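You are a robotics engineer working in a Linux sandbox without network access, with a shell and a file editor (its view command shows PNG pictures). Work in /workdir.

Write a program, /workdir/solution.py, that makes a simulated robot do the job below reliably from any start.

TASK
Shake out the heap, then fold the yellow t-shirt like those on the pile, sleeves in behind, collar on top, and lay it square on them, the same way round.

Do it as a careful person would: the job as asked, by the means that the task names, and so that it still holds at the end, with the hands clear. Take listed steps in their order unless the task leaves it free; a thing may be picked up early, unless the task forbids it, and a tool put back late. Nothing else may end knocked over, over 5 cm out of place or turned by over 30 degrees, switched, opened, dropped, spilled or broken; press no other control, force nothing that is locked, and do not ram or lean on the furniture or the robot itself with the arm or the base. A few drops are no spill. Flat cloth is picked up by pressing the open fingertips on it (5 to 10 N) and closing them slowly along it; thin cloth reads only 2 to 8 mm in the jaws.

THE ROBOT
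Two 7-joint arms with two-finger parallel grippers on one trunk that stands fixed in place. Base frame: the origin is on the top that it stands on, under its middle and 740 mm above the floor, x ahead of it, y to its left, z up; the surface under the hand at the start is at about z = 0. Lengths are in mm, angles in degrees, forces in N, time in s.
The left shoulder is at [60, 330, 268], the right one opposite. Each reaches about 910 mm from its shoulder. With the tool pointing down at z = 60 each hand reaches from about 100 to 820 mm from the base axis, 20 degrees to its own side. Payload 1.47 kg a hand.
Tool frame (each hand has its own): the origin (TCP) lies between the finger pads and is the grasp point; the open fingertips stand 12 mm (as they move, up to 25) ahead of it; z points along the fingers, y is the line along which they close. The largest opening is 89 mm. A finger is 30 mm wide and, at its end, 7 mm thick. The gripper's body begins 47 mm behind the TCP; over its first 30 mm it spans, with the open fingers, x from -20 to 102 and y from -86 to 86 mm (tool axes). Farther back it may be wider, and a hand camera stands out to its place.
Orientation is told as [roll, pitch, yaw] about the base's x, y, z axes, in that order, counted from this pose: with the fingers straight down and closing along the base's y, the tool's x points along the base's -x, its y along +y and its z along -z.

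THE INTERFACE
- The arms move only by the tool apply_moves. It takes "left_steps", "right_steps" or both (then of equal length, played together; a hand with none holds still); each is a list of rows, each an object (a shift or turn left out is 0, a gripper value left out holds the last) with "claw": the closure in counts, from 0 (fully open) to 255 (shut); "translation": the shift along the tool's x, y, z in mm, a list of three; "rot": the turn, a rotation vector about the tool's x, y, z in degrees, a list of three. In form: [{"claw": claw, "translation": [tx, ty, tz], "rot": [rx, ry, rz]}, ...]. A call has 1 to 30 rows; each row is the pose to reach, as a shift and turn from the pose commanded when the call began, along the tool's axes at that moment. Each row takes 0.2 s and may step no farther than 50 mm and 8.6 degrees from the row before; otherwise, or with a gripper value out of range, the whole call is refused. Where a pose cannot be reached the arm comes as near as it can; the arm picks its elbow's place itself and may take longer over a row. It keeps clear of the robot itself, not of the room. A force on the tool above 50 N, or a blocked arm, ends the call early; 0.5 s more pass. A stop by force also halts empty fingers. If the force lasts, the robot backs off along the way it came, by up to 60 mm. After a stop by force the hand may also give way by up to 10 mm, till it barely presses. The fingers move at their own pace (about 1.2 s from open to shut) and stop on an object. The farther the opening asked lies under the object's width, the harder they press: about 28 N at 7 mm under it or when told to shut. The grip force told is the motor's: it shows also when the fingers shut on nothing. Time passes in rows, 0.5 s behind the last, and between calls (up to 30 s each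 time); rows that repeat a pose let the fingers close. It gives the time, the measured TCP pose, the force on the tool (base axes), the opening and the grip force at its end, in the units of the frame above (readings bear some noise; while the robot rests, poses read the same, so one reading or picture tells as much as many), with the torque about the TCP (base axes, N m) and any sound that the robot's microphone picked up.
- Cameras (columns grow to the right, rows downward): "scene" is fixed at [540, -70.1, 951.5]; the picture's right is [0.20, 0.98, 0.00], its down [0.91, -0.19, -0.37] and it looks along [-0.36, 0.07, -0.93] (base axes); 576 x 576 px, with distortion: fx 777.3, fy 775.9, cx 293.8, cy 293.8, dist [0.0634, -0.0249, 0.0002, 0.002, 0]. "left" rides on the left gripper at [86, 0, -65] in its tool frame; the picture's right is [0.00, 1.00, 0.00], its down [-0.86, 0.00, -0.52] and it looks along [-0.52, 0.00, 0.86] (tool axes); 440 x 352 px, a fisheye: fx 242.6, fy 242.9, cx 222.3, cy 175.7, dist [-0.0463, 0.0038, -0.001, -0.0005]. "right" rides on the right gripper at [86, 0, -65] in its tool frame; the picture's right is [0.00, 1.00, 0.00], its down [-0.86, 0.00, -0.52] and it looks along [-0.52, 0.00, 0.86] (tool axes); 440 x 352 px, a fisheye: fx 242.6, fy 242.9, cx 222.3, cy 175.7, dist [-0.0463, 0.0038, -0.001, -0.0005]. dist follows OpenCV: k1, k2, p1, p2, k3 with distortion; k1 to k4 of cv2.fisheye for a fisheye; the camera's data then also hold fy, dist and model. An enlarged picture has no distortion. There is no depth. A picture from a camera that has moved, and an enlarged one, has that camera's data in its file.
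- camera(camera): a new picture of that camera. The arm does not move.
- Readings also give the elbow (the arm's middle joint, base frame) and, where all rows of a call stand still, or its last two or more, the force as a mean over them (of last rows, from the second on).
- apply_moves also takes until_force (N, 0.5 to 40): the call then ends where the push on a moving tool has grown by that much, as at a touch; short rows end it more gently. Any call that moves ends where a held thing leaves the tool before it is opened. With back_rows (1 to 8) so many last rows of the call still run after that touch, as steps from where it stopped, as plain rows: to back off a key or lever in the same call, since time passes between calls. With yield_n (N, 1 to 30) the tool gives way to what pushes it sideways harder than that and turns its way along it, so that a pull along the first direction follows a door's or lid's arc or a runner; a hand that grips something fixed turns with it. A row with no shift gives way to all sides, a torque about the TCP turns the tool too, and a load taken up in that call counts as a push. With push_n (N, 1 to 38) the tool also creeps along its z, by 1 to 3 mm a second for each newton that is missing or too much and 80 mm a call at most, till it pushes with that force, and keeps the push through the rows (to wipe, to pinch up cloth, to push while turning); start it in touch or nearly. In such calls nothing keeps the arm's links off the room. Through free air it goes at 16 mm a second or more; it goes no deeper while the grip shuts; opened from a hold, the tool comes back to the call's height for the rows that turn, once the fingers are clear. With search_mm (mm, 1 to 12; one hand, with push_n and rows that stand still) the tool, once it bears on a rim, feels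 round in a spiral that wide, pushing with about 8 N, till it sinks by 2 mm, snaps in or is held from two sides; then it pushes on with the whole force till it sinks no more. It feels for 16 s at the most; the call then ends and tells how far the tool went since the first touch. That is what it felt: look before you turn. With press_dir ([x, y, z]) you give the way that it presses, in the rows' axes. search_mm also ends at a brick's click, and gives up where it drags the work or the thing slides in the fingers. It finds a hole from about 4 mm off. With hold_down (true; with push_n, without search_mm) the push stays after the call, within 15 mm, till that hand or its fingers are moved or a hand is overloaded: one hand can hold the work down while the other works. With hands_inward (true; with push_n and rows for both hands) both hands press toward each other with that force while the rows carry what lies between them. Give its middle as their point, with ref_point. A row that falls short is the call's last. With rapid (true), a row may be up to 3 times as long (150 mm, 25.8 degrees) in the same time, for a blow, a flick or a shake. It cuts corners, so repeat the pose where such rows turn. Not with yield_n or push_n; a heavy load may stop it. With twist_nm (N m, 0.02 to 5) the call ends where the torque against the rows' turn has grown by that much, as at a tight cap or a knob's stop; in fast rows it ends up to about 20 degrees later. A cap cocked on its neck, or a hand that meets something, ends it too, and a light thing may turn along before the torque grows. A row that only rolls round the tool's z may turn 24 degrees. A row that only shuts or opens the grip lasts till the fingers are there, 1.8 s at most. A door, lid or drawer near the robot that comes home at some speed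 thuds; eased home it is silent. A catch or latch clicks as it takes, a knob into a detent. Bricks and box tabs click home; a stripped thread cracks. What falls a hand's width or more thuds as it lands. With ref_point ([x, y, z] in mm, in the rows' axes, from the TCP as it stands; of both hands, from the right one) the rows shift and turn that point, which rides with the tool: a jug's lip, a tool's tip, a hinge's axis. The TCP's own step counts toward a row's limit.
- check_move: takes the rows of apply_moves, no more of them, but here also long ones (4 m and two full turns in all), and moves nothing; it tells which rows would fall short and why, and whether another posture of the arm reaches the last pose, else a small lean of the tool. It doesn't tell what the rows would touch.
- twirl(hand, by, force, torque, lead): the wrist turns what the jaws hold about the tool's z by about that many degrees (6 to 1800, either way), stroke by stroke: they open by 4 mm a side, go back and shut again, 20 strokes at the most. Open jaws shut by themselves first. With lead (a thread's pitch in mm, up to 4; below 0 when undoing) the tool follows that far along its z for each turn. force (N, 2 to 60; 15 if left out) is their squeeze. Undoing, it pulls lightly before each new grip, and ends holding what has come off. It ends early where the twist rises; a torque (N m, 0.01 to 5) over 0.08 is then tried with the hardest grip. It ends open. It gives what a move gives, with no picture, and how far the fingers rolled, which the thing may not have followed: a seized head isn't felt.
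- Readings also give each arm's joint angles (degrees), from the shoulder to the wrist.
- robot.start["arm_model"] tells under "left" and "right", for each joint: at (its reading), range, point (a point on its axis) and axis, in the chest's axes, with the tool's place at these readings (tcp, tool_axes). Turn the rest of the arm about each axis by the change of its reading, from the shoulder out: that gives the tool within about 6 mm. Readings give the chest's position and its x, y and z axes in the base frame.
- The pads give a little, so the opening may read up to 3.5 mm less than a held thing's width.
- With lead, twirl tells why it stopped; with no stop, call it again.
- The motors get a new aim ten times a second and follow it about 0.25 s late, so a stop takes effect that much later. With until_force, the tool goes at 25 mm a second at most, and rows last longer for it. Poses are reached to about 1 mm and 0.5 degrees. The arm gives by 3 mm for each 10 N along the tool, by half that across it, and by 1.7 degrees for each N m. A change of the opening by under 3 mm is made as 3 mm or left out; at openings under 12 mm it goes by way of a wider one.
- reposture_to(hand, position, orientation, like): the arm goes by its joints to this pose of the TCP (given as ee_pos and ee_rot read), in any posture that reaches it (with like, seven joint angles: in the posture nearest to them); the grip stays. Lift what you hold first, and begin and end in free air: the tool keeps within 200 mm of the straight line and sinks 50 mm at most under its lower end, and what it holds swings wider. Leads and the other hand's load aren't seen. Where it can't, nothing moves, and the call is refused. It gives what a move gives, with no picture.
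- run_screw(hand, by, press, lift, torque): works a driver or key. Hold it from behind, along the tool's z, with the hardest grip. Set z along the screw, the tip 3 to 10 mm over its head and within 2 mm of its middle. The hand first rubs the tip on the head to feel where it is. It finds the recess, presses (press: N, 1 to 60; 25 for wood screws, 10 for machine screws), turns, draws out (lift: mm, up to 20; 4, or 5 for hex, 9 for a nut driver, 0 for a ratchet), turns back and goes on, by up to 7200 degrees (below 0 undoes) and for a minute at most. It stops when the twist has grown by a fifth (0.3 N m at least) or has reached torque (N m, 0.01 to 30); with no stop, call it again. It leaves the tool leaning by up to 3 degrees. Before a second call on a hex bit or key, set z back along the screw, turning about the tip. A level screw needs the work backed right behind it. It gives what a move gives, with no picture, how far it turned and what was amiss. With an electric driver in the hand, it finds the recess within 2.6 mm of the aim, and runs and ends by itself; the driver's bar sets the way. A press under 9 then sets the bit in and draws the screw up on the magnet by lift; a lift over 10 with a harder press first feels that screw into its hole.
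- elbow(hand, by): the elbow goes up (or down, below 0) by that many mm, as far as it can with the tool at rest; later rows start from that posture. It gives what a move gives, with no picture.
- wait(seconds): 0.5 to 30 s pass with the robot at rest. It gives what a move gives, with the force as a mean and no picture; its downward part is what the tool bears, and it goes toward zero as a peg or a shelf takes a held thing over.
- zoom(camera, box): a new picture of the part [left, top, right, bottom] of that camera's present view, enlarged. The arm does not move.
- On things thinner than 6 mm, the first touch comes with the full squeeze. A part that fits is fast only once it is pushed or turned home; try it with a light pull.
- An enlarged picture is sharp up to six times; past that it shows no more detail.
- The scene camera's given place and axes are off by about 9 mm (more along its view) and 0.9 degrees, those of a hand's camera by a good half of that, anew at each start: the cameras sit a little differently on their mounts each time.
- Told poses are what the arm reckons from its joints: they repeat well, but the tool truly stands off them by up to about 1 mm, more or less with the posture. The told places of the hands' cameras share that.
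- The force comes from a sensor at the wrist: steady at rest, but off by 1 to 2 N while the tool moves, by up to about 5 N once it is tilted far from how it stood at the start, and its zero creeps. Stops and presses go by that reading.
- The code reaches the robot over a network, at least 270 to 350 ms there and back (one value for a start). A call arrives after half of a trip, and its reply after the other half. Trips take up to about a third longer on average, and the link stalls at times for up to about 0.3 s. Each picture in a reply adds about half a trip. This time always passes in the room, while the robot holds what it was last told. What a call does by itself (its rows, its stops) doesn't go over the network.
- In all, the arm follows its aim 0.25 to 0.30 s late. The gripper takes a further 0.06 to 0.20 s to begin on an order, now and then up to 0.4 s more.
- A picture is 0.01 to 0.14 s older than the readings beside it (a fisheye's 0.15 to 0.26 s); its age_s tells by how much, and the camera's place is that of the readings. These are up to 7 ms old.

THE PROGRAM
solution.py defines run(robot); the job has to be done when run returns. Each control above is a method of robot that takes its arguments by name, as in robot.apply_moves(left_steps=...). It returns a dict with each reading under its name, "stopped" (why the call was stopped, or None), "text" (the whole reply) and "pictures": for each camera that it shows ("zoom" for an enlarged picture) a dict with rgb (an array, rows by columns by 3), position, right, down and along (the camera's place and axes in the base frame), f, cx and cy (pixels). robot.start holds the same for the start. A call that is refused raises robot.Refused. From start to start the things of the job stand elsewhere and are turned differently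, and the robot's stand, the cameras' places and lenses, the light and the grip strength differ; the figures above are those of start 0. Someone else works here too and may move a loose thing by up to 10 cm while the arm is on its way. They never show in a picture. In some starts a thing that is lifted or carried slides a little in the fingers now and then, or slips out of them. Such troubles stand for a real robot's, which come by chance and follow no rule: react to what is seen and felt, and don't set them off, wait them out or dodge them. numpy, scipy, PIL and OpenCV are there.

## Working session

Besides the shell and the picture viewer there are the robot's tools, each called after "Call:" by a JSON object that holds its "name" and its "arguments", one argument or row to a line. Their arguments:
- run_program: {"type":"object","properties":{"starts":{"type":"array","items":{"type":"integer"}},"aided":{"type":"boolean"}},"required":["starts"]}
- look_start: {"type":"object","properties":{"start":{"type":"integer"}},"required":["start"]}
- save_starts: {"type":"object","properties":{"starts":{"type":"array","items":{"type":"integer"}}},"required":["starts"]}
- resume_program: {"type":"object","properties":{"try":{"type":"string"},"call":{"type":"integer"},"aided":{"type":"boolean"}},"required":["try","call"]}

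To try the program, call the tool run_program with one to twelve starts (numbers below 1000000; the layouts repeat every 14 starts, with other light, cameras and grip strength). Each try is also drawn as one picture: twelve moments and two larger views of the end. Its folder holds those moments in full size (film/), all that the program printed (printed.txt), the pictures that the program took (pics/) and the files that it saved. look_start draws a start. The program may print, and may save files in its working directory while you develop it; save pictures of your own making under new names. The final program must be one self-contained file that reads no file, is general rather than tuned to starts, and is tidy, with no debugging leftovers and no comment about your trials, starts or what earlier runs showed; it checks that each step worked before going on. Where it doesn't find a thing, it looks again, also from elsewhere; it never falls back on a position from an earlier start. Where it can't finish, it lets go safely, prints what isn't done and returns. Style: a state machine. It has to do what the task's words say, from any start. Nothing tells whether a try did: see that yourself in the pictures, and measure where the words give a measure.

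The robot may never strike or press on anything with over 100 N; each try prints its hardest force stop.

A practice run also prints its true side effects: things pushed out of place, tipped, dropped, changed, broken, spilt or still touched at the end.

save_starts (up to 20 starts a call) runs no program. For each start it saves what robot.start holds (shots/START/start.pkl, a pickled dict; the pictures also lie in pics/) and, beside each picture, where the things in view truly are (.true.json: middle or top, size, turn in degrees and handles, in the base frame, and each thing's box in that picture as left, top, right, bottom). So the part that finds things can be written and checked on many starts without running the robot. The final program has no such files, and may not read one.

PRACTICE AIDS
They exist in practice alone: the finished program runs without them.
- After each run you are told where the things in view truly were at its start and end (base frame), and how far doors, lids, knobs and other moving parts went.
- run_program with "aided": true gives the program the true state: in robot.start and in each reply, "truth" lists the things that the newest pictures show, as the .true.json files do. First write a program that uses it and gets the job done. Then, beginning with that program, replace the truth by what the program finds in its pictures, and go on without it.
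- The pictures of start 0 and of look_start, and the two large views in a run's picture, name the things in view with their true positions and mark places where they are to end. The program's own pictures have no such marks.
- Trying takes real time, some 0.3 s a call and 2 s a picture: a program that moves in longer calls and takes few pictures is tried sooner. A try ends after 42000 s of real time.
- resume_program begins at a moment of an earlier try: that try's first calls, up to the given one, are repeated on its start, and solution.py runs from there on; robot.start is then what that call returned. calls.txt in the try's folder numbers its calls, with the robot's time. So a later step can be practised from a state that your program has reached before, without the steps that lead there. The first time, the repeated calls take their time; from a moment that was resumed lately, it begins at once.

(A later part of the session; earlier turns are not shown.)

```bash
cd /workdir && ls && wc -l src/* && cat build.sh && cat src/p0_head.py src/p1_motion.py
```

```text
__pycache__
build.sh
dev
pics
runs
shots
solution.py
src
start0
   51 src/p0_head.py
  372 src/p1_motion.py
  369 src/p2_vision.py
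  773 src/p3_task.py
 1565 total
#!/bin/bash
# build.sh final | build.sh dev [extra.py]
cd /workdir
if [ "$1" = final ]; then cat src/p?_*.py > solution.py; else cat src/p?_*.py dev/hook.py $2 > solution.py; fi
"""Shake out the yellow t-shirt, fold it like those on the pile and lay it on them.

Lengths are in mm and angles in degrees. Work is done in the table's frame: the base frame turned
about z so that x points straight at the table's far edge.
"""
import itertools
from collections import Counter
from contextlib import suppress
from dataclasses import dataclass, field, replace

import cv2
import numpy as np
from scipy.spatial.transform import Rotation

HANDS = ("left", "right")
SIDE = {"left": 1, "right": -1}
OTHER = {"left": "right", "right": "left"}


def unit(v):
    return np.asarray(v, float) / (np.linalg.norm(v) + 1e-9)


def bearing(v):
    return float(np.degrees(np.arctan2(v[1], v[0])))


def heading(angle):
    return np.array([np.cos(np.radians(angle)), np.sin(np.radians(angle))])


def leftward(v):
    return np.array([-v[1], v[0]])


def turned(v, angle):
    return heading(bearing(v) + angle) * np.linalg.norm(v)


def nearest(angle, to, period=360):
    """The angle that equals `angle` up to whole periods and lies nearest to `to`."""
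    return to + (angle - to + period / 2) % period - period / 2


def angle_between(a, b):
    return nearest(bearing(b) - bearing(a), 0)


class Setback(Exception):
    """A step did not work; the scene has to be looked at anew."""


# ---------------------------------------------------------------------------------------------
# Arms: a model that foresees postures and clearances, and the moves built on it.
# A pose is [x, y, z, lean x, lean y, yaw]: where the fingertips are and which way they point.

TOOL_DOWN = np.diag([-1.0, 1.0, -1.0])
FINGER = 25.0           # fingertips ahead of the TCP
FINGER_CORNER = 11.0    # half the width of a fingertip
ELBOW_RANGE = (42, 178)
WANTED_GAP = 22.0
WALL = 680.0            # free room behind the table's far edge
MOST_ROWS = 30
HAND_BALLS = np.array([  # x, y, z from the fingertips in tool axes, and radius
    [0, 0, -272, 48], [0, 0, -210, 42], [0, 0, -155, 42], [0, 28, -112, 38], [0, -28, -112, 38],
    [88, 0, -97, 24], [52, 0, -125, 14], [-42, 0, -108, 22],
    [0, 44, -62, 24], [0, -44, -62, 24], [0, 0, -24, 26]], float)
BALL_RADII = np.r_[82, 82, 74, 74, 55, 55, 56, 56, 50, 48, 48, 48, 48, HAND_BALLS[:, 3]]
STAND, UPPER_ARM, WRIST, HAND, FINGERS = 4, 6, 10, 13, -3   # where these parts end or begin among the balls
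MAST_BALLS = np.array([[0, 0, 15, 56], [8, 0, 62, 46]]
                      + [[-5 - 0.07 * h, 0, 100 + h, 30] for h in range(0, 650, 50)], float)
LEAN_GRID = np.array([(a, b) for a in range(-32, 33, 8) for b in range(-32, 33, 8)
                      if np.hypot(a, b) <= 34], float)
MOST_LEAN = 66.0
PILE_TOP = 40.0


def tool_axes(poses):
    poses = np.atleast_2d(poses)
    zero = np.zeros(len(poses))
    lean = Rotation.from_rotvec(np.c_[poses[:, 4], -poses[:, 3], zero], degrees=True)
    yaw = Rotation.from_rotvec(np.c_[zero, zero, poses[:, 5]], degrees=True)
    return (lean * yaw).as_matrix() @ TOOL_DOWN


def tcp_of(pose):
    """The TCP that brings the lowest corner of the fingertips to the pose's height."""
    axes = tool_axes(pose)[0]
    return pose[:3] - FINGER * axes[:, 2] + [0, 0, FINGER_CORNER * abs(axes[2, 0])]


def turn_between(a, b):
    """How far the tool turns on the way from one pose to another."""
    straight = Rotation.from_matrix(tool_axes(a)[0].T @ tool_axes(b)[0]).magnitude()
    return max(np.degrees(straight), np.linalg.norm(b[3:] - a[3:]))


def gaps(centres, radii, other_centres, other_radii):
    """Smallest gap between each set of balls and each of the other sets."""
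    a = centres.reshape(-1, 3).astype(np.float32)
    b = other_centres.reshape(-1, 3).astype(np.float32)
    square = (a * a).sum(1)[:, None] + (b * b).sum(1) - 2 * a @ b.T
    apart = np.sqrt(np.maximum(square, 0)).reshape(len(centres), len(radii), len(other_centres), -1)
    return ((apart - other_radii.astype(np.float32)).min(3) - radii[:, None]).min(1)


def arm_gaps(left_balls, right_balls):
    """The gaps between postures of the two arms, with room for elbows and wrists to stray."""
    padded = np.r_[BALL_RADII[UPPER_ARM:HAND] + 12, BALL_RADII[HAND:]]
    return np.minimum(gaps(left_balls, BALL_RADII, right_balls, BALL_RADII),
                      gaps(left_balls[:, UPPER_ARM:], padded, right_balls[:, UPPER_ARM:], padded))


class Arm:
    """Kinematics of one arm, for many postures at once."""

    def __init__(self, model, chest, frame):
        self.zero = np.array(model["at"], float)
        self.limits = np.array(model["range"], float)
        self.limits[3] = ELBOW_RANGE
        self.points = (np.array(model["point"]) + chest) @ frame.T
        self.axes = np.array([unit(a) for a in model["axis"]]) @ frame.T
        self.tool = frame @ np.array(model["tool_axes"]).T
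        self.tip = frame @ (np.array(model["tcp"]) + chest) + FINGER * self.tool[:, 2]
        self.skews = np.array([np.cross(np.eye(3), a) for a in self.axes])
        self.shoulder = self.points[0]

    def chain(self, joints):
        turn = np.radians(joints - self.zero)[:, :, None, None]
        steps = np.eye(3) + np.sin(turn) * self.skews + (1 - np.cos(turn)) * (self.skews @ self.skews)
        rot = np.broadcast_to(np.eye(3), (len(joints), 3, 3))
        place, last = np.zeros((len(joints), 3)), np.zeros(3)
        points, axes = [], []
        for i in range(7):
            place = place + rot @ (self.points[i] - last)
            last = self.points[i]
            points.append(place)
            axes.append(rot @ self.axes[i])
            rot = rot @ steps[:, i]
        return np.stack(points, 1), np.stack(axes, 1), place + rot @ (self.tip - last), rot @ self.tool

    def follow(self, joints, start, goals, pieces=4):
        """The postures in which straight moves to the goal poses end, and by how far they miss."""
        joints = np.tile(joints, (len(goals), 1))
        for share in [*np.linspace(0, 1, pieces + 1)[1:], 1, 1]:
            poses = start + share * (goals - start)
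            points, axes, tip, tool = self.chain(joints)
            twist = np.cross(tool, tool_axes(poses), axis=1).sum(2) / 2
            error = np.c_[(poses[:, :3] - tip) / 300, twist]
            jacobian = np.concatenate([np.cross(axes, tip[:, None] - points) / 300, axes], 2)
            gram = jacobian.transpose(0, 2, 1) @ jacobian + 2e-3 * np.eye(6)
            joints = joints + np.degrees(jacobian @ np.linalg.solve(gram, error[..., None]))[..., 0]
        return joints, 300 * np.linalg.norm(error, axis=1)

    def upright(self, pose):
        """The posture with the elbow on top that reaches a pose."""
        azimuth = bearing(pose[:2] - self.shoulder[:2])
        joints = np.array([0.0, 0, 0, 110, 0, 70, 0])
        joints[0] = self.axes[0, 2] * (azimuth - bearing(self.chain(joints[None])[2][0] - self.shoulder))
        seed = np.r_[self.chain(joints[None])[2][0], 0, 0, azimuth + 180]
        return self.follow(joints, seed, pose[None], 12)[0][0]

    def easy_lean(self, xy):
        """The hand leans to reach far out, and the other way to work close to its own stand."""
        out = np.asarray(xy) - self.shoulder[:2]
        return unit(out) * np.interp(np.linalg.norm(out), [90, 230, 620, 905], [-45, 0, 0, 58])

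    def balls(self, joints):
        points, axes, tip, tool = self.chain(joints)
        shoulder, bend, elbow, wrist = (points[:, i] for i in (0, 2, 3, 4))
        forearm = ((wrist - elbow) * axes[:, 4]).sum(1)[:, None] * axes[:, 4]
        arm = [shoulder * [1, 1, 0.2], shoulder * [1, 1, 0.55],
               shoulder + 48 * axes[:, 1], shoulder - 48 * axes[:, 1],
               0.62 * shoulder + 0.38 * bend, 0.3 * shoulder + 0.7 * bend,
               elbow + 35 * axes[:, 3], elbow - 35 * axes[:, 3],
               wrist - 0.75 * forearm, wrist - 0.5 * forearm, wrist - 0.25 * forearm,
               wrist + 28 * axes[:, 5], wrist - 28 * axes[:, 5]]
        hand = tip[:, None] + HAND_BALLS[:, :3] @ tool.transpose(0, 2, 1)
        return np.concatenate([np.stack(arm, 1), hand], 1)


@dataclass
class Aim:
    """Where one hand is to go. The lean is only a wish; without one the hand keeps its lean."""
    xy: object
    z: float
    yaw: float
    lean: object = (0, 0)
    level: bool = False     # both fingertips have to stay equally high
    leeway: float = 20.0    # how readily the lean may differ from the wish


@dataclass
class Leg:
    """A straight stretch of motion of one or both hands."""
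    aims: dict = field(default_factory=dict)
    jaws: dict = field(default_factory=dict)    # openings
    pace: float = 46                            # mm a row
    rest: int = 0                               # rows to stay at the end


@dataclass
class Plan:
    poses: dict
    joints: dict
    stations: list = field(default_factory=list)    # (leg, the poses along it)
    cost: float = 0.0
    worst: float = np.inf                           # least clearance, or less if out of reach
    safe: bool = True


class Arms:
    """Plans and plays the moves of both arms."""

    def __init__(self, robot):
        self.robot = robot
        self.reading = robot.start
        self.jaws = {hand: 89.0 for hand in HANDS}
        self.set_room(0.0, None, None)

    def set_room(self, angle, edge, pile):
        """Turn the frame to the table; its far edge and the pile bound the free room."""
        start = self.robot.start
        self.frame = Rotation.from_euler("z", -angle, degrees=True).as_matrix()
        self.arm = {h: Arm(start["arm_model"][h], np.array(start["chest position"]), self.frame)
                    for h in HANDS}
        self.mast = MAST_BALLS[:, :3] @ self.frame.T
        self.edge, self.pile = edge, pile
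        self.pose = {h: self.measured(h) for h in HANDS}

    def joints(self, hand):
        return np.array(self.reading[hand + "_joint angles"], float)

    def opening(self, hand):
        return self.reading[hand + "_opening"]

    def measured(self, hand, yaw_near=None):
        rot = Rotation.from_euler("xyz", self.reading[hand + "_ee_rot"], degrees=True).as_matrix()
        axes = self.frame @ rot @ TOOL_DOWN
        tip = self.frame @ self.reading[hand + "_ee_pos"] + FINGER * axes[:, 2]
        tip[2] -= FINGER_CORNER * abs(axes[2, 0])
        lean = unit(axes[:2, 2]) * np.degrees(np.arctan2(np.hypot(*axes[:2, 2]), -axes[2, 2]))
        spin = TOOL_DOWN @ tool_axes(np.r_[tip, lean, 0])[0].T @ axes @ TOOL_DOWN
        if yaw_near is None:
            yaw_near = self.easy_yaw(hand, tip) + SIDE[hand] * self.joints(hand)[6]
        return np.r_[tip, lean, nearest(bearing(spin[:, 0]), yaw_near)]

    def easy_yaw(self, hand, xy):
        """The yaw at which the wrist is in the middle of its range."""
        return bearing(np.asarray(xy)[:2] - self.arm[hand].shoulder[:2]) + 180

    def yaws(self, hand, xy, closing):
        """The two yaws at which the fingers close along a direction."""
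        first = nearest(bearing(closing) - 90, self.easy_yaw(hand, xy), 180)
        return first, nearest(first + 180, self.easy_yaw(hand, xy))

    def room_gap(self, balls):
        """Clearance of each posture from the table, the things on it, the wall and its own stand."""
        moving, radii = balls[:, STAND:], BALL_RADII[STAND:]
        gap = gaps(moving, radii, self.mast[None], MAST_BALLS[:, 3])[:, 0]
        own = np.linalg.norm(balls[:, WRIST:, None] - balls[:, None, :STAND], axis=3)
        own[:, FINGERS:] -= 13
        gap = np.minimum(gap, (own - BALL_RADII[WRIST:, None] - BALL_RADII[:STAND]).min((1, 2)))
        own = np.linalg.norm(balls[:, HAND:, None] - balls[:, None, STAND:UPPER_ARM], axis=3)
        gap = np.minimum(gap, (own - BALL_RADII[HAND:, None] - BALL_RADII[STAND:UPPER_ARM]).min((1, 2)) + 8)
        above = moving[..., 2] - radii
        gap = np.minimum(gap, above[:, :-1].min(1) + 8)
        if self.pile is not None:
            beyond = self.pile.centre[1] - moving[..., 1] + radii
            behind = moving[..., 0] - radii - (self.edge - WALL)
            low = np.maximum(150 - beyond, above - 120)
            tall = np.maximum(380 - beyond, above - 500)
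            back = np.maximum.reduce([200 - beyond, above - 320, behind - 280])
            pile = 3 * np.maximum(self.pile.outside(moving[..., :2]) - radii - 6, above - PILE_TOP + 14)
            gap = np.minimum(gap, np.minimum.reduce([behind, low, tall, back, pile]).min(1))
        return gap

    def _choices(self, hand, plan, aim):
        """Candidate poses for a hand's next station with their postures, balls, costs and margins."""
        arm, pose, joints = self.arm[hand], plan.poses[hand], plan.joints[hand]
        if aim is None:
            return pose[None], joints[None], arm.balls(joints[None]), np.zeros(1), np.full(1, np.inf)
        if aim.lean is None:
            leans = wish = pose[None, 3:5]
        elif aim.level:
            wish = aim.lean
            leans = np.arange(-56, 57, 4.0)[:, None] * heading(aim.yaw)
        else:
            wish = aim.lean
            leans = LEAN_GRID + wish
            leans = leans[np.linalg.norm(leans, axis=1) < MOST_LEAN]
        goals = np.array([[*aim.xy, aim.z, *lean, aim.yaw] for lean in leans])
        postures, miss = arm.follow(joints, pose, goals)
        balls = arm.balls(postures)
        slack = np.minimum(postures - arm.limits[:, 0], arm.limits[:, 1] - postures).min(1)
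        halfway = arm.balls((joints + postures) / 2)
        margin = np.minimum.reduce([self.room_gap(balls), self.room_gap(halfway), 4 * slack, 30 - 5 * miss])
        cost = (((leans - wish) / aim.leeway) ** 2 + ((leans - pose[3:5]) / 30) ** 2).sum(1)
        cost += (((postures - joints) / 80) ** 2).sum(1) + (np.maximum(WANTED_GAP - margin, 0) / 7) ** 2
        return goals, postures, balls, cost, margin

    def clearance(self):
        balls = [self.arm[h].balls(self.joints(h)[None]) for h in HANDS]
        return min(arm_gaps(*balls)[0, 0], *(self.room_gap(b)[0] for b in balls))

    def plan(self, legs, least=-9):
        """Choose the leans along some legs so that the arms reach and stay clear."""
        plan = Plan(dict(self.pose), {h: self.joints(h) for h in HANDS})
        least = min(least, self.clearance() - 3)
        for leg in legs:
            start = dict(plan.poses)
            shifts = {h: np.r_[a.xy, a.z, a.yaw] - start[h][[0, 1, 2, 5]] for h, a in leg.aims.items()}
            pieces = max([1] + [round(np.linalg.norm(s * [1, 1, 1, 2]) / 100) for s in shifts.values()])
            poses = []
            for share in np.arange(1, pieces + 1) / pieces:
                aims = {}
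                for h, a in leg.aims.items():
                    x, y, z, yaw = start[h][[0, 1, 2, 5]] + share * shifts[h]
                    lean = None if a.lean is None else self.arm[h].easy_lean((x, y)) + a.lean
                    aims[h] = Aim((x, y), z, yaw, lean, a.level and share == 1, a.leeway)
                left, right = (self._choices(h, plan, aims.get(h)) for h in HANDS)
                between = arm_gaps(left[2], right[2])
                cost = left[3][:, None] + right[3] + (np.maximum(WANTED_GAP - between, 0) / 7) ** 2
                i, j = np.unravel_index(cost.argmin(), cost.shape)
                joints = {"left": left[1][i], "right": right[1][j]}
                passing = arm_gaps(*(self.arm[h].balls(np.linspace(plan.joints[h], joints[h], 5)[1:])
                                     for h in HANDS))
                plan.poses, plan.joints = {"left": left[0][i], "right": right[0][j]}, joints
                plan.cost += cost[i, j]
                plan.worst = min(plan.worst, passing.diagonal().min(), left[4][i], right[4][j])
                if plan.worst < least:
                    plan.safe = False
                    return plan
                poses.append(plan.poses)
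            plan.stations.append((leg, poses))
        return plan

    def best(self, options, legs_of, least=0):
        """The option whose legs are the easiest for the arms, or None if none is safe."""
        plans = [self.plan(legs_of(option), least) for option in options]
        costs = [(plan.cost, i) for i, plan in enumerate(plans) if plan.safe]
        return options[min(costs)[1]] if costs else None

    def keeps(self, legs, least):
        """Whether some legs keep a clearance."""
        return self.plan(legs, least).worst >= least

    def move(self, legs, **stops):
        plan = self.plan(legs)
        if not plan.safe:
            raise Setback("a move is out of reach or too tight")
        hands = [h for h in HANDS if any(h in leg.aims or h in leg.jaws for leg in legs)]
        rows, last = [], self.pose
        turn_limit = 22 if stops.get("rapid") else 7.8
        for leg, stations in plan.stations:
            line = [last] + stations
            lengths = [max(max(np.linalg.norm(tcp_of(b[h]) - tcp_of(a[h])) / leg.pace,
                               turn_between(a[h], b[h]) / turn_limit, 1e-3) for h in hands)
                       for a, b in zip(line, stations)]
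            marks = np.r_[0, np.cumsum(lengths)]
            count = max(1, int(np.ceil(marks[-1] - 0.01)))
            for mark in np.r_[np.linspace(0, marks[-1], count + 1)[1:], [marks[-1]] * leg.rest]:
                poses = {h: np.array([np.interp(mark, marks, values)
                                      for values in zip(*(p[h] for p in line))]) for h in hands}
                rows.append((poses, leg.jaws))
            last = stations[-1]
        size = int(np.ceil(len(rows) / np.ceil(len(rows) / MOST_ROWS)))
        for first in range(0, len(rows), size):
            if self._play(rows[first:first + size], stops):
                return True
        return False

    def _play(self, rows, stops):
        """Send one call's rows; tells whether it ended at the force asked for."""
        steps = {}
        for hand in rows[0][0]:
            axes, tcp = tool_axes(self.pose[hand])[0], tcp_of(self.pose[hand])
            steps[hand + "_steps"] = []
            for poses, jaws in rows:
                turn = Rotation.from_matrix(axes.T @ tool_axes(poses[hand])[0])
                row = {"translation": (axes.T @ (tcp_of(poses[hand]) - tcp)).tolist(),
                       "rot": turn.as_rotvec(degrees=True).tolist()}
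                if hand in jaws:
                    self.jaws[hand] = jaws[hand]
                    row["claw"] = int(round(np.interp(jaws[hand], [0, 8.1, 88.8], [255, 230, 0])))
                steps[hand + "_steps"].append(row)
        self.reading = self.robot.apply_moves(**steps, **stops)
        stopped, short = self.reading["stopped"], False
        for hand, goal in rows[-1][0].items():
            pose = self.measured(hand, goal[5])
            give = 0.5 * np.linalg.norm(self.reading[hand + "_contact_force"])
            missed = np.linalg.norm((pose - goal) * [1, 1, 0.4, 2, 2, 2]) > 10 + give
            self.pose[hand] = self.measured(hand) if missed else pose if stopped else goal
            short |= missed
        if stopped and "until_force" in stops and "left the tool" not in stopped:
            return True
        if stopped or short:
            raise Setback(stopped or "an arm fell short")
        return False

    def swing_gap(self, hand, posture, other_posture):
        """The least clearance while an arm goes to a posture by its joints."""
        way = self.arm[hand].balls(np.linspace(self.joints(hand), posture, 12))
        other = self.arm[OTHER[hand]].balls(other_posture[None])
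        return min(gaps(way, BALL_RADII, other, BALL_RADII)[1:].min(), self.room_gap(way)[1:].min() + 10)

    def settle(self, hand, pose):
        """Bring an empty hand to a pose by its joints, with the elbow on top, unless it stands so."""
        posture = self.arm[hand].upright(pose)
        if np.abs(posture - self.joints(hand)).max() < 12:
            return True
        if self.swing_gap(hand, posture, self.joints(OTHER[hand])) < 0:
            return False
        rot = Rotation.from_matrix(self.frame.T @ tool_axes(pose)[0] @ TOOL_DOWN)
        try:
            self.reading = self.robot.reposture_to(
                hand=hand, position=(self.frame.T @ tcp_of(pose)).tolist(),
                orientation=rot.as_euler("xyz", degrees=True).tolist(), like=posture.tolist())
        except self.robot.Refused:
            return False
        self.pose[hand] = self.measured(hand)
        return not self.reading["stopped"]
```

```bash
cd /workdir && cat src/p2_vision.py
```

```text
# ---------------------------------------------------------------------------------------------
# Seeing: pictures are redrawn as maps of a level plane, and shapes are measured on these.

MAP_CORNER = np.array([660.0, 560.0])   # x and y of a map's first pixel
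MAP_SIZE = (960, 540)
PIXEL = 1.5
YELLOW, RED = (11, 32, 135), (-12, 9, 105)      # ranges of hue, and the least saturation
HEM_PER_WIDTH = 1.65                    # a shirt's width, in widths of a folded one
SHOULDER_PER_WIDTH = 0.645              # and the length of its shoulder, out to the line of its side


def to_pixels(xy):
    return ((MAP_CORNER - np.asarray(xy)) / PIXEL)[..., ::-1]


def to_plane(pixels):
    return MAP_CORNER - np.asarray(pixels, float)[..., ::-1] * PIXEL


def disc(radius):
    size = 2 * int(radius / PIXEL) + 1
    return cv2.getStructuringElement(cv2.MORPH_ELLIPSE, (size, size))


def plane_to_picture(picture, frame, height):
    """The homography from a map's pixels to those of an enlarged picture."""
    axes = np.array([picture["right"], picture["down"], picture["along"]]) @ frame.T
    lens = np.array([[picture["f"], 0, picture["cx"]], [0, picture["f"], picture["cy"]], [0, 0, 1]])
    corner = np.r_[MAP_CORNER, height] - frame @ picture["position"]
    return lens @ axes @ np.c_[[0, -PIXEL, 0], [-PIXEL, 0, 0], corner]


def remounted(picture, error):
    """A picture's camera data set right by the turn and shift of the camera on its mount."""
    axes = np.array([picture["right"], picture["down"], picture["along"]])
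    right, down, along = Rotation.from_rotvec(error[:3], degrees=True).as_matrix() @ axes
    return {**picture, "right": right, "down": down, "along": along,
            "position": picture["position"] + error[3:] @ axes}


class View:
    """An enlarged picture as a map of the plane at some height."""

    def __init__(self, picture, frame, height):
        self.rgb = cv2.warpPerspective(
            np.ascontiguousarray(picture["rgb"]), plane_to_picture(picture, frame, height), MAP_SIZE,
            flags=cv2.INTER_LINEAR | cv2.WARP_INVERSE_MAP)
        self.hue, self.colour, self.light = cv2.split(
            cv2.cvtColor(cv2.GaussianBlur(self.rgb, (3, 3), 0), cv2.COLOR_RGB2HSV))

    def tinted(self, low, high, colour):
        hue = (self.hue.astype(int) - low) % 180 <= high - low
        return (hue & (self.colour > colour) & (self.light > 22)).astype(np.uint8)

    def shapes(self, mask):
        mask = cv2.morphologyEx(mask, cv2.MORPH_CLOSE, disc(3))
        mask = cv2.morphologyEx(mask, cv2.MORPH_OPEN, disc(3))
        contours = cv2.findContours(mask, cv2.RETR_EXTERNAL, cv2.CHAIN_APPROX_NONE)[0]
        contours = [c for c in contours if cv2.contourArea(c) * PIXEL ** 2 > 6000]
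        return sorted((Shape(c) for c in contours), key=lambda s: -s.area)

    def shirt(self, edge):
        """The largest yellow shape on this side of the table's edge."""
        yellow = self.tinted(*YELLOW)
        yellow[:int(to_pixels((edge + 70, 0))[1])] = 0
        return next((shape for shape in self.shapes(yellow) if shape.centre[0] < edge - 20), None)

    def pile(self):
        """The red shape that is most like a folded shirt."""
        for shape in self.shapes(self.tinted(*RED)):
            if 170 < shape.size.min() and shape.size.max() < 300 and shape.fill > 0.8:
                return shape
        return None

    def print_area(self, shape):
        """How much of the red print on the shirt's front shows within a shape."""
        return float((self.tinted(*RED) & cv2.erode(shape.mask, disc(9))).sum()) * PIXEL ** 2

    def red_beside(self, pile):
        """A generous mask of the red things other than the pile."""
        return cv2.dilate(self.tinted(*RED) & ~cv2.dilate(pile.mask, disc(14)), disc(10))

    def pile_beside(self, shape, other_red):
        """How far the pile shows beside a shape that lies on it."""
        both = self.shapes(self.tinted(*RED) & ~other_red | cv2.dilate(shape.mask, disc(3)))
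        return shape.outside(min(both, key=lambda s: s.outside(shape.centre)).points).max()

    def collar_way(self, shape):
        """The way from a folded shirt's middle to the side with the collar's seams, and how clearly."""
        light = np.log(self.light + 8.0)
        seams = np.maximum(cv2.GaussianBlur(light, (0, 0), 4) - cv2.GaussianBlur(light, (0, 0), 1.2), 0)
        inner = np.argwhere(cv2.erode(shape.mask, disc(16)))
        offsets, values = to_plane(inner[:, ::-1]) - shape.centre, seams[tuple(inner.T)]
        ways = [heading(shape.angle + turn) for turn in (0, 90, 180, 270)]
        scores = [np.mean(values[(offsets @ w > 35) & (np.abs(offsets @ leftward(w)) < 45)] ** 2) for w in ways]
        order = np.argsort(scores)
        return ways[order[-1]], scores[order[-1]] / scores[order[-2]]


def far_edge(views):
    """Bearing and distance of the line at which the blue top ends over the green floor."""
    points, normals = [], []
    for view in views:
        blue = cv2.GaussianBlur(view.tinted(88, 125, 35).astype(np.float32), (0, 0), 2.5)
        green = cv2.GaussianBlur(view.tinted(36, 87, 35).astype(np.float32), (0, 0), 2.5)
        at = np.nonzero((np.abs(blue - green) < 0.25) & (blue + green > 0.7))
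        points.append(to_plane(np.c_[at[1], at[0]]))
        normals.append(np.stack([slope[at] for slope in np.gradient(blue - green)], 1))
    points, normals = np.vstack(points), np.vstack(normals)
    normals /= np.linalg.norm(normals, axis=1, keepdims=True) + 1e-9
    best = np.zeros(len(points), bool)
    for angle in np.arange(-65, 65.5, 1.0):
        distance = points @ heading(angle)
        facing = (normals @ heading(angle) > 0.9) & (distance > 250)
        if facing.any():
            counts = np.convolve(np.bincount((distance[facing] / 4).astype(int)), np.ones(3), "same")
            on_line = facing & (np.abs(distance - 4 * counts.argmax() - 2) < 6)
            best = on_line if on_line.sum() > best.sum() else best
    if best.sum() < 150:
        return None
    dx, dy, x, y = cv2.fitLine(points[best].astype(np.float32), cv2.DIST_HUBER, 0, 0.01, 0.01).ravel()
    angle = nearest(bearing((dx, dy)) - 90, 0, 180)
    return angle, float(np.array([x, y]) @ heading(angle))


def mount_errors(shots, frame, edge):
    """How each hand's camera sits on its mount: the errors with which all maps of the table agree."""
    spread = np.array([0.6, 0.6, 0.6, 4.0, 4.0, 4.0])
    ahead = to_plane(np.c_[np.zeros(MAP_SIZE[1]), np.arange(MAP_SIZE[1])])[:, :1]
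    errors = {hand: np.zeros(6) for hand in HANDS}

    def marks(picture, blur):
        """Where the top is blue and where it bears light lines, and where it is bare enough to tell."""
        view = View(picture, frame, 0)
        blue, green = view.tinted(86, 115, 45), view.tinted(36, 85, 30)
        blue &= view.light > 0.6 * np.median(view.light[blue > 0])
        bare = cv2.erode(cv2.morphologyEx(blue | green, cv2.MORPH_CLOSE, disc(3)), disc(6))
        bare = (bare * (ahead > 75) * (ahead < edge + 40)).astype(np.float32)
        light = np.log(view.light + np.float32(8))
        lines = np.clip(8 * (light - cv2.medianBlur(light, 5)), 0, 1) * (ahead < edge - 12)
        layers = np.dstack([blue * bare, lines * bare, bare]).astype(np.float32)
        layers = cv2.GaussianBlur(layers, (0, 0), blur / PIXEL)
        return layers[..., :2] / (layers[..., 2:] + 1e-4), layers[..., 2] > 0.7

    for blur in (14, 14, 8, 8, 4, 4, 2.5, 2.5, 2.5):
        step = max(2, int(blur / PIXEL / 1.5))
        rows, columns = np.mgrid[0:MAP_SIZE[1]:step, 0:MAP_SIZE[0]:step]
        pixels = np.stack([columns, rows], -1).astype(float)
        maps = []
        for hand, raw in shots:
            picture = remounted(raw, errors[hand])
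            values, seen = marks(picture, blur)
            down, across = (slope[::step, ::step] for slope in np.gradient(values, axis=(0, 1)))
            back = np.linalg.inv(plane_to_picture(picture, frame, 0))
            change = np.zeros(rows.shape + (2, 12), np.float32)
            for k, nudge in enumerate(np.diag(spread)):
                moved = back @ plane_to_picture(remounted(raw, errors[hand] + nudge), frame, 0)
                flow = cv2.perspectiveTransform(pixels, moved) - pixels
                change[..., 6 * HANDS.index(hand) + k] = across * flow[..., :1] + down * flow[..., 1:]
            maps.append((values[::step, ::step], seen[::step, ::step], change))
        slopes, misfits = [], []
        for (values, seen, change), (values2, seen2, change2) in itertools.combinations(maps, 2):
            both = seen & seen2
            slopes.append((change[both] - change2[both]).reshape(-1, 12))
            misfits.append((values[both] - values2[both]).ravel())
        slopes, misfits = np.vstack(slopes), np.concatenate(misfits)
        weighted = slopes.T * (4 / (1 + (misfits / 0.25) ** 2))
        now = np.concatenate([errors[hand] / spread for hand in HANDS])
        now -= np.linalg.solve(weighted @ slopes + np.eye(12), weighted @ misfits + now)
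        errors = {"left": now[:6] * spread, "right": now[6:] * spread}
    return errors


@dataclass
class Tip:
    index: int      # of its point in the outline
    xy: object
    way: object     # where it points
    cover: float    # the cloth's share of a disc round it


@dataclass
class Edge:
    left: Tip       # as seen from inside the shape
    right: Tip
    out: object
    span: float
    dent: float
    bulge: float


@dataclass
class Neck:
    xy: object
    up: object
    misfit: float

    def side_line(self, side, half_shirt):
        out = side * leftward(self.up)
        return Line(out, self.xy @ out + half_shirt)


class Shape:
    """The outline of a piece of cloth."""

    def __init__(self, contour):
        self.mask = cv2.drawContours(np.zeros(MAP_SIZE[::-1], np.uint8), [contour], -1, 1, -1)
        self.pixels = contour[:, 0]
        self.points = to_plane(self.pixels)
        self.area = cv2.contourArea(contour) * PIXEL ** 2
        centre, size, self.angle = cv2.minAreaRect(self.points.astype(np.float32))
        self.centre, self.size = np.array(centre), np.array(size)
        self.fill = self.area / self.size.prod()

    def outside(self, xy):
        """How far points lie outside the rectangle round the shape."""
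        axes = np.array([heading(self.angle), heading(self.angle + 90)])
        return (np.abs((xy - self.centre) @ axes.T) - self.size / 2).max(-1)

    def tips(self, radius=50):
        """The corners and points that stand out, the sharpest first."""
        kernel = disc(radius).astype(np.float32)
        cover = cv2.filter2D(self.mask.astype(np.float32), -1, kernel / kernel.sum())
        cover = cover[self.pixels[:, 1], self.pixels[:, 0]]
        cloth = to_plane(np.argwhere(self.mask)[:, ::-1])
        tips = []
        for i in np.argsort(cover):
            if cover[i] > 0.42:
                break
            if all(np.linalg.norm(self.points[i] - tip.xy) > radius for tip in tips):
                near = cloth[np.linalg.norm(cloth - self.points[i], axis=1) < radius]
                tips.append(Tip(i, self.points[i], unit(self.points[i] - near.mean(0)), cover[i]))
        return tips

    def end(self, way):
        """The tip that lies farthest one way."""
        index = np.argmax(self.points @ way)
        xy = self.points[index]
        near = self.points[np.linalg.norm(self.points - xy, axis=1) < 50]
        return Tip(index, xy, unit(xy - near.mean(0)), 0.0)

    def reach(self, way, across):
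        """How far the outline goes one way, at some offsets to the left of that way."""
        depth, offset = self.points @ way, self.points @ leftward(way)
        return np.array([depth[np.abs(offset - a) < 2].max(initial=-1e4) for a in np.atleast_1d(across)])

    def side(self, way, start, end):
        """The straight line fitted to the outline's side that faces one way, between two points."""
        across = np.linspace(start @ leftward(way), end @ leftward(way), 24)
        depth = self.reach(way, across)
        slope, level = np.polyfit(across, depth, 1)
        normal = unit(way - slope * leftward(way))
        return Line(normal, level * (normal @ way), np.abs(depth - slope * across - level).max())

    def neck(self, up, across, half, search=60):
        """The collar's middle near some offset: the outline dips there and is mirrored about it."""
        steps = np.arange(0, half, 3.0)
        for _ in range(2):
            offsets = across + np.arange(-search - half, search + half, 1.5)
            depth = self.reach(up, offsets)
            fits = []
            for centre in across + np.arange(-search, search, 1.5):
                left, right = (np.interp(centre + side * steps, offsets, depth) for side in (1, -1))
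                slope = (left - right) @ steps / (2 * steps @ steps)
                mean = (left + right) / 2
                dip = mean[(steps > 40) & (steps < 70)].max() - mean[0]
                misfit = np.abs(left - right - 2 * slope * steps).mean() - 0.2 * np.std(mean)
                if min(left.min(), right.min()) > -1e3 and 4 < dip < 35:
                    fits.append((misfit, centre, slope, left[0]))
            if not fits:
                return None
            misfit, centre, slope, level = min(fits)
            xy = up * level + leftward(up) * centre
            up = unit(up - slope * leftward(up))
            across, search = xy @ leftward(up), 20
        return Neck(xy, up, misfit) if misfit < 1.5 else None

    def far_neck(self):
        """The neck of a shirt whose shoulders lie open on the side away from the robot."""
        ups = [heading(angle) for angle in (-20, 0, 20)]
        necks = [self.neck(up, self.centre @ leftward(up), 115, 150) for up in ups]
        return min((n for n in necks if n and n.up[0] > 0.7), key=lambda n: n.misfit, default=None)

    def edges(self):
        """Each two tips, with the way that the outline between them faces and how far it strays."""
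        tips = sorted(self.tips(), key=lambda tip: tip.index)
        for a, b in itertools.permutations(tips, 2):
            part = np.roll(self.points, -a.index, 0)[:(b.index - a.index) % len(self.points) + 1]
            out = -leftward(unit(b.xy - a.xy))
            stray = (part - a.xy) @ out
            yield Edge(b, a, out, np.linalg.norm(b.xy - a.xy), -stray.min(), stray.max())

    def hem(self, width):
        """The straight edge of about this length, away from the robot, with a square corner at each end."""
        def square(tip, way):
            return 0.19 < tip.cover < 0.34 and tip.way @ unit(way) > 0.9

        found = [e for e in self.edges() if abs(e.span / width - 1) < 0.12 and max(e.dent, e.bulge) < 22
                 and e.out[0] > -0.4
                 and square(e.left, e.out + leftward(e.out)) and square(e.right, e.out - leftward(e.out))]
        return min(found, key=lambda e: max(e.dent, e.bulge) + 100 * abs(e.span / width - 1), default=None)

    def free_edges(self):
        """The edges away from the robot whose ends may be two neighbouring corners, the likeliest first."""
        found = [e for e in self.edges() if 195 < e.span < 500 and e.out[0] > -0.4 and e.dent < 45 and e.bulge < 90]
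        return sorted(found, key=lambda e: e.left.cover + e.right.cover - 0.15 * e.out[0]
                      + (4 * e.dent + e.bulge - e.span) / 1000)


@dataclass
class Line:
    normal: object
    level: float
    rough: float = 0.0      # the outline's largest distance from it

    def shifted(self, by):
        return Line(self.normal, self.level + by)

    def beyond(self, xy):
        return np.asarray(xy) @ self.normal - self.level

    def meet(self, other):
        return np.linalg.solve([self.normal, other.normal], [self.level, other.level])


class Packet:
    """A shirt that is folded in half, with its collar about some way."""

    def __init__(self, shape, way):
        self.way = heading(nearest(shape.angle, bearing(way), 90))
        depth, left = shape.points @ self.way, leftward(self.way)
        self.fold = shape.side(-self.way, shape.centre - 70 * left, shape.centre + 70 * left)
        start, middle, end = (self.way * at for at in (depth.min() + 20, depth.min() + 140, depth.max() - 65))
        self.sides = [shape.side(out, start, middle) for out in (left, -left)]      # left and right of that way
        self.rough = max(self.fold.rough, *(shape.side(out, start, end).rough for out in (left, -left)))
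        self.length, self.width = np.ptp(depth), np.ptp(shape.points @ left)


class Crosswise:
    """A shirt that lies along the table's edge with its hem to the right."""

    def __init__(self, shape, folded_width, sides_folded=False):
        self.out = np.array([1.0, 0])
        far_points = shape.points[shape.points[:, 0] > shape.centre[0] - 30]
        for _ in range(2):
            self.axis = leftward(self.out)
            first, self.top = (far_points @ self.axis).min(), (shape.points @ self.axis).max()
            start, shoulder, armpit = (self.axis * at for at in (first + 45, self.top - 60, self.top - 270))
            self.near = shape.side(-self.out, start, shoulder)
            self.far = shape.side(self.out, start, shoulder if sides_folded else armpit)
            self.out = unit(self.far.normal - self.near.normal * sides_folded)
        self.axis = leftward(self.out)
        first, self.top = (far_points @ self.axis).min(), (shape.points @ self.axis).max()
        corner = self.far.meet(Line(self.axis, first))
        self.hem = shape.side(-self.axis, corner - 25 * self.out, corner - 175 * self.out)
        self.length = self.top - self.hem.meet(self.far.shifted(-100)) @ self.axis
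        self.ends = {"right": Line(self.axis, first + 30), "left": Line(self.axis, self.top - 50)}
        self.widths = {hand: -self.near.beyond(self.far.meet(end)) for hand, end in self.ends.items()}
        self.beyond = self.far.beyond(shape.points).max()      # the sleeve, or what sticks out
        self.hem_skew = abs(angle_between(self.hem.normal, -self.axis))
        self.taper = abs(angle_between(self.far.normal, -self.near.normal))
        neck = shape.neck(self.axis, self.near.level - folded_width / 2, 75, 45)
        self.collar = -float(self.near.beyond(neck.xy)) if neck else np.inf     # from the near side
        far_half = self.far.beyond(shape.points) > -HEM_PER_WIDTH * folded_width / 2
        off_peak = shape.points - shape.points[np.argmax(np.where(far_half, shape.points @ self.axis, -np.inf))]
        on_shoulder = np.abs(np.linalg.norm(off_peak, axis=1) - SHOULDER_PER_WIDTH * folded_width) < 2
        shoulder = shape.points[np.argmax(np.where(on_shoulder, off_peak @ self.out, -np.inf))]
        self.sleeve_seam = Line(self.far.normal, shoulder @ self.far.normal)    # the far side's line up there
```

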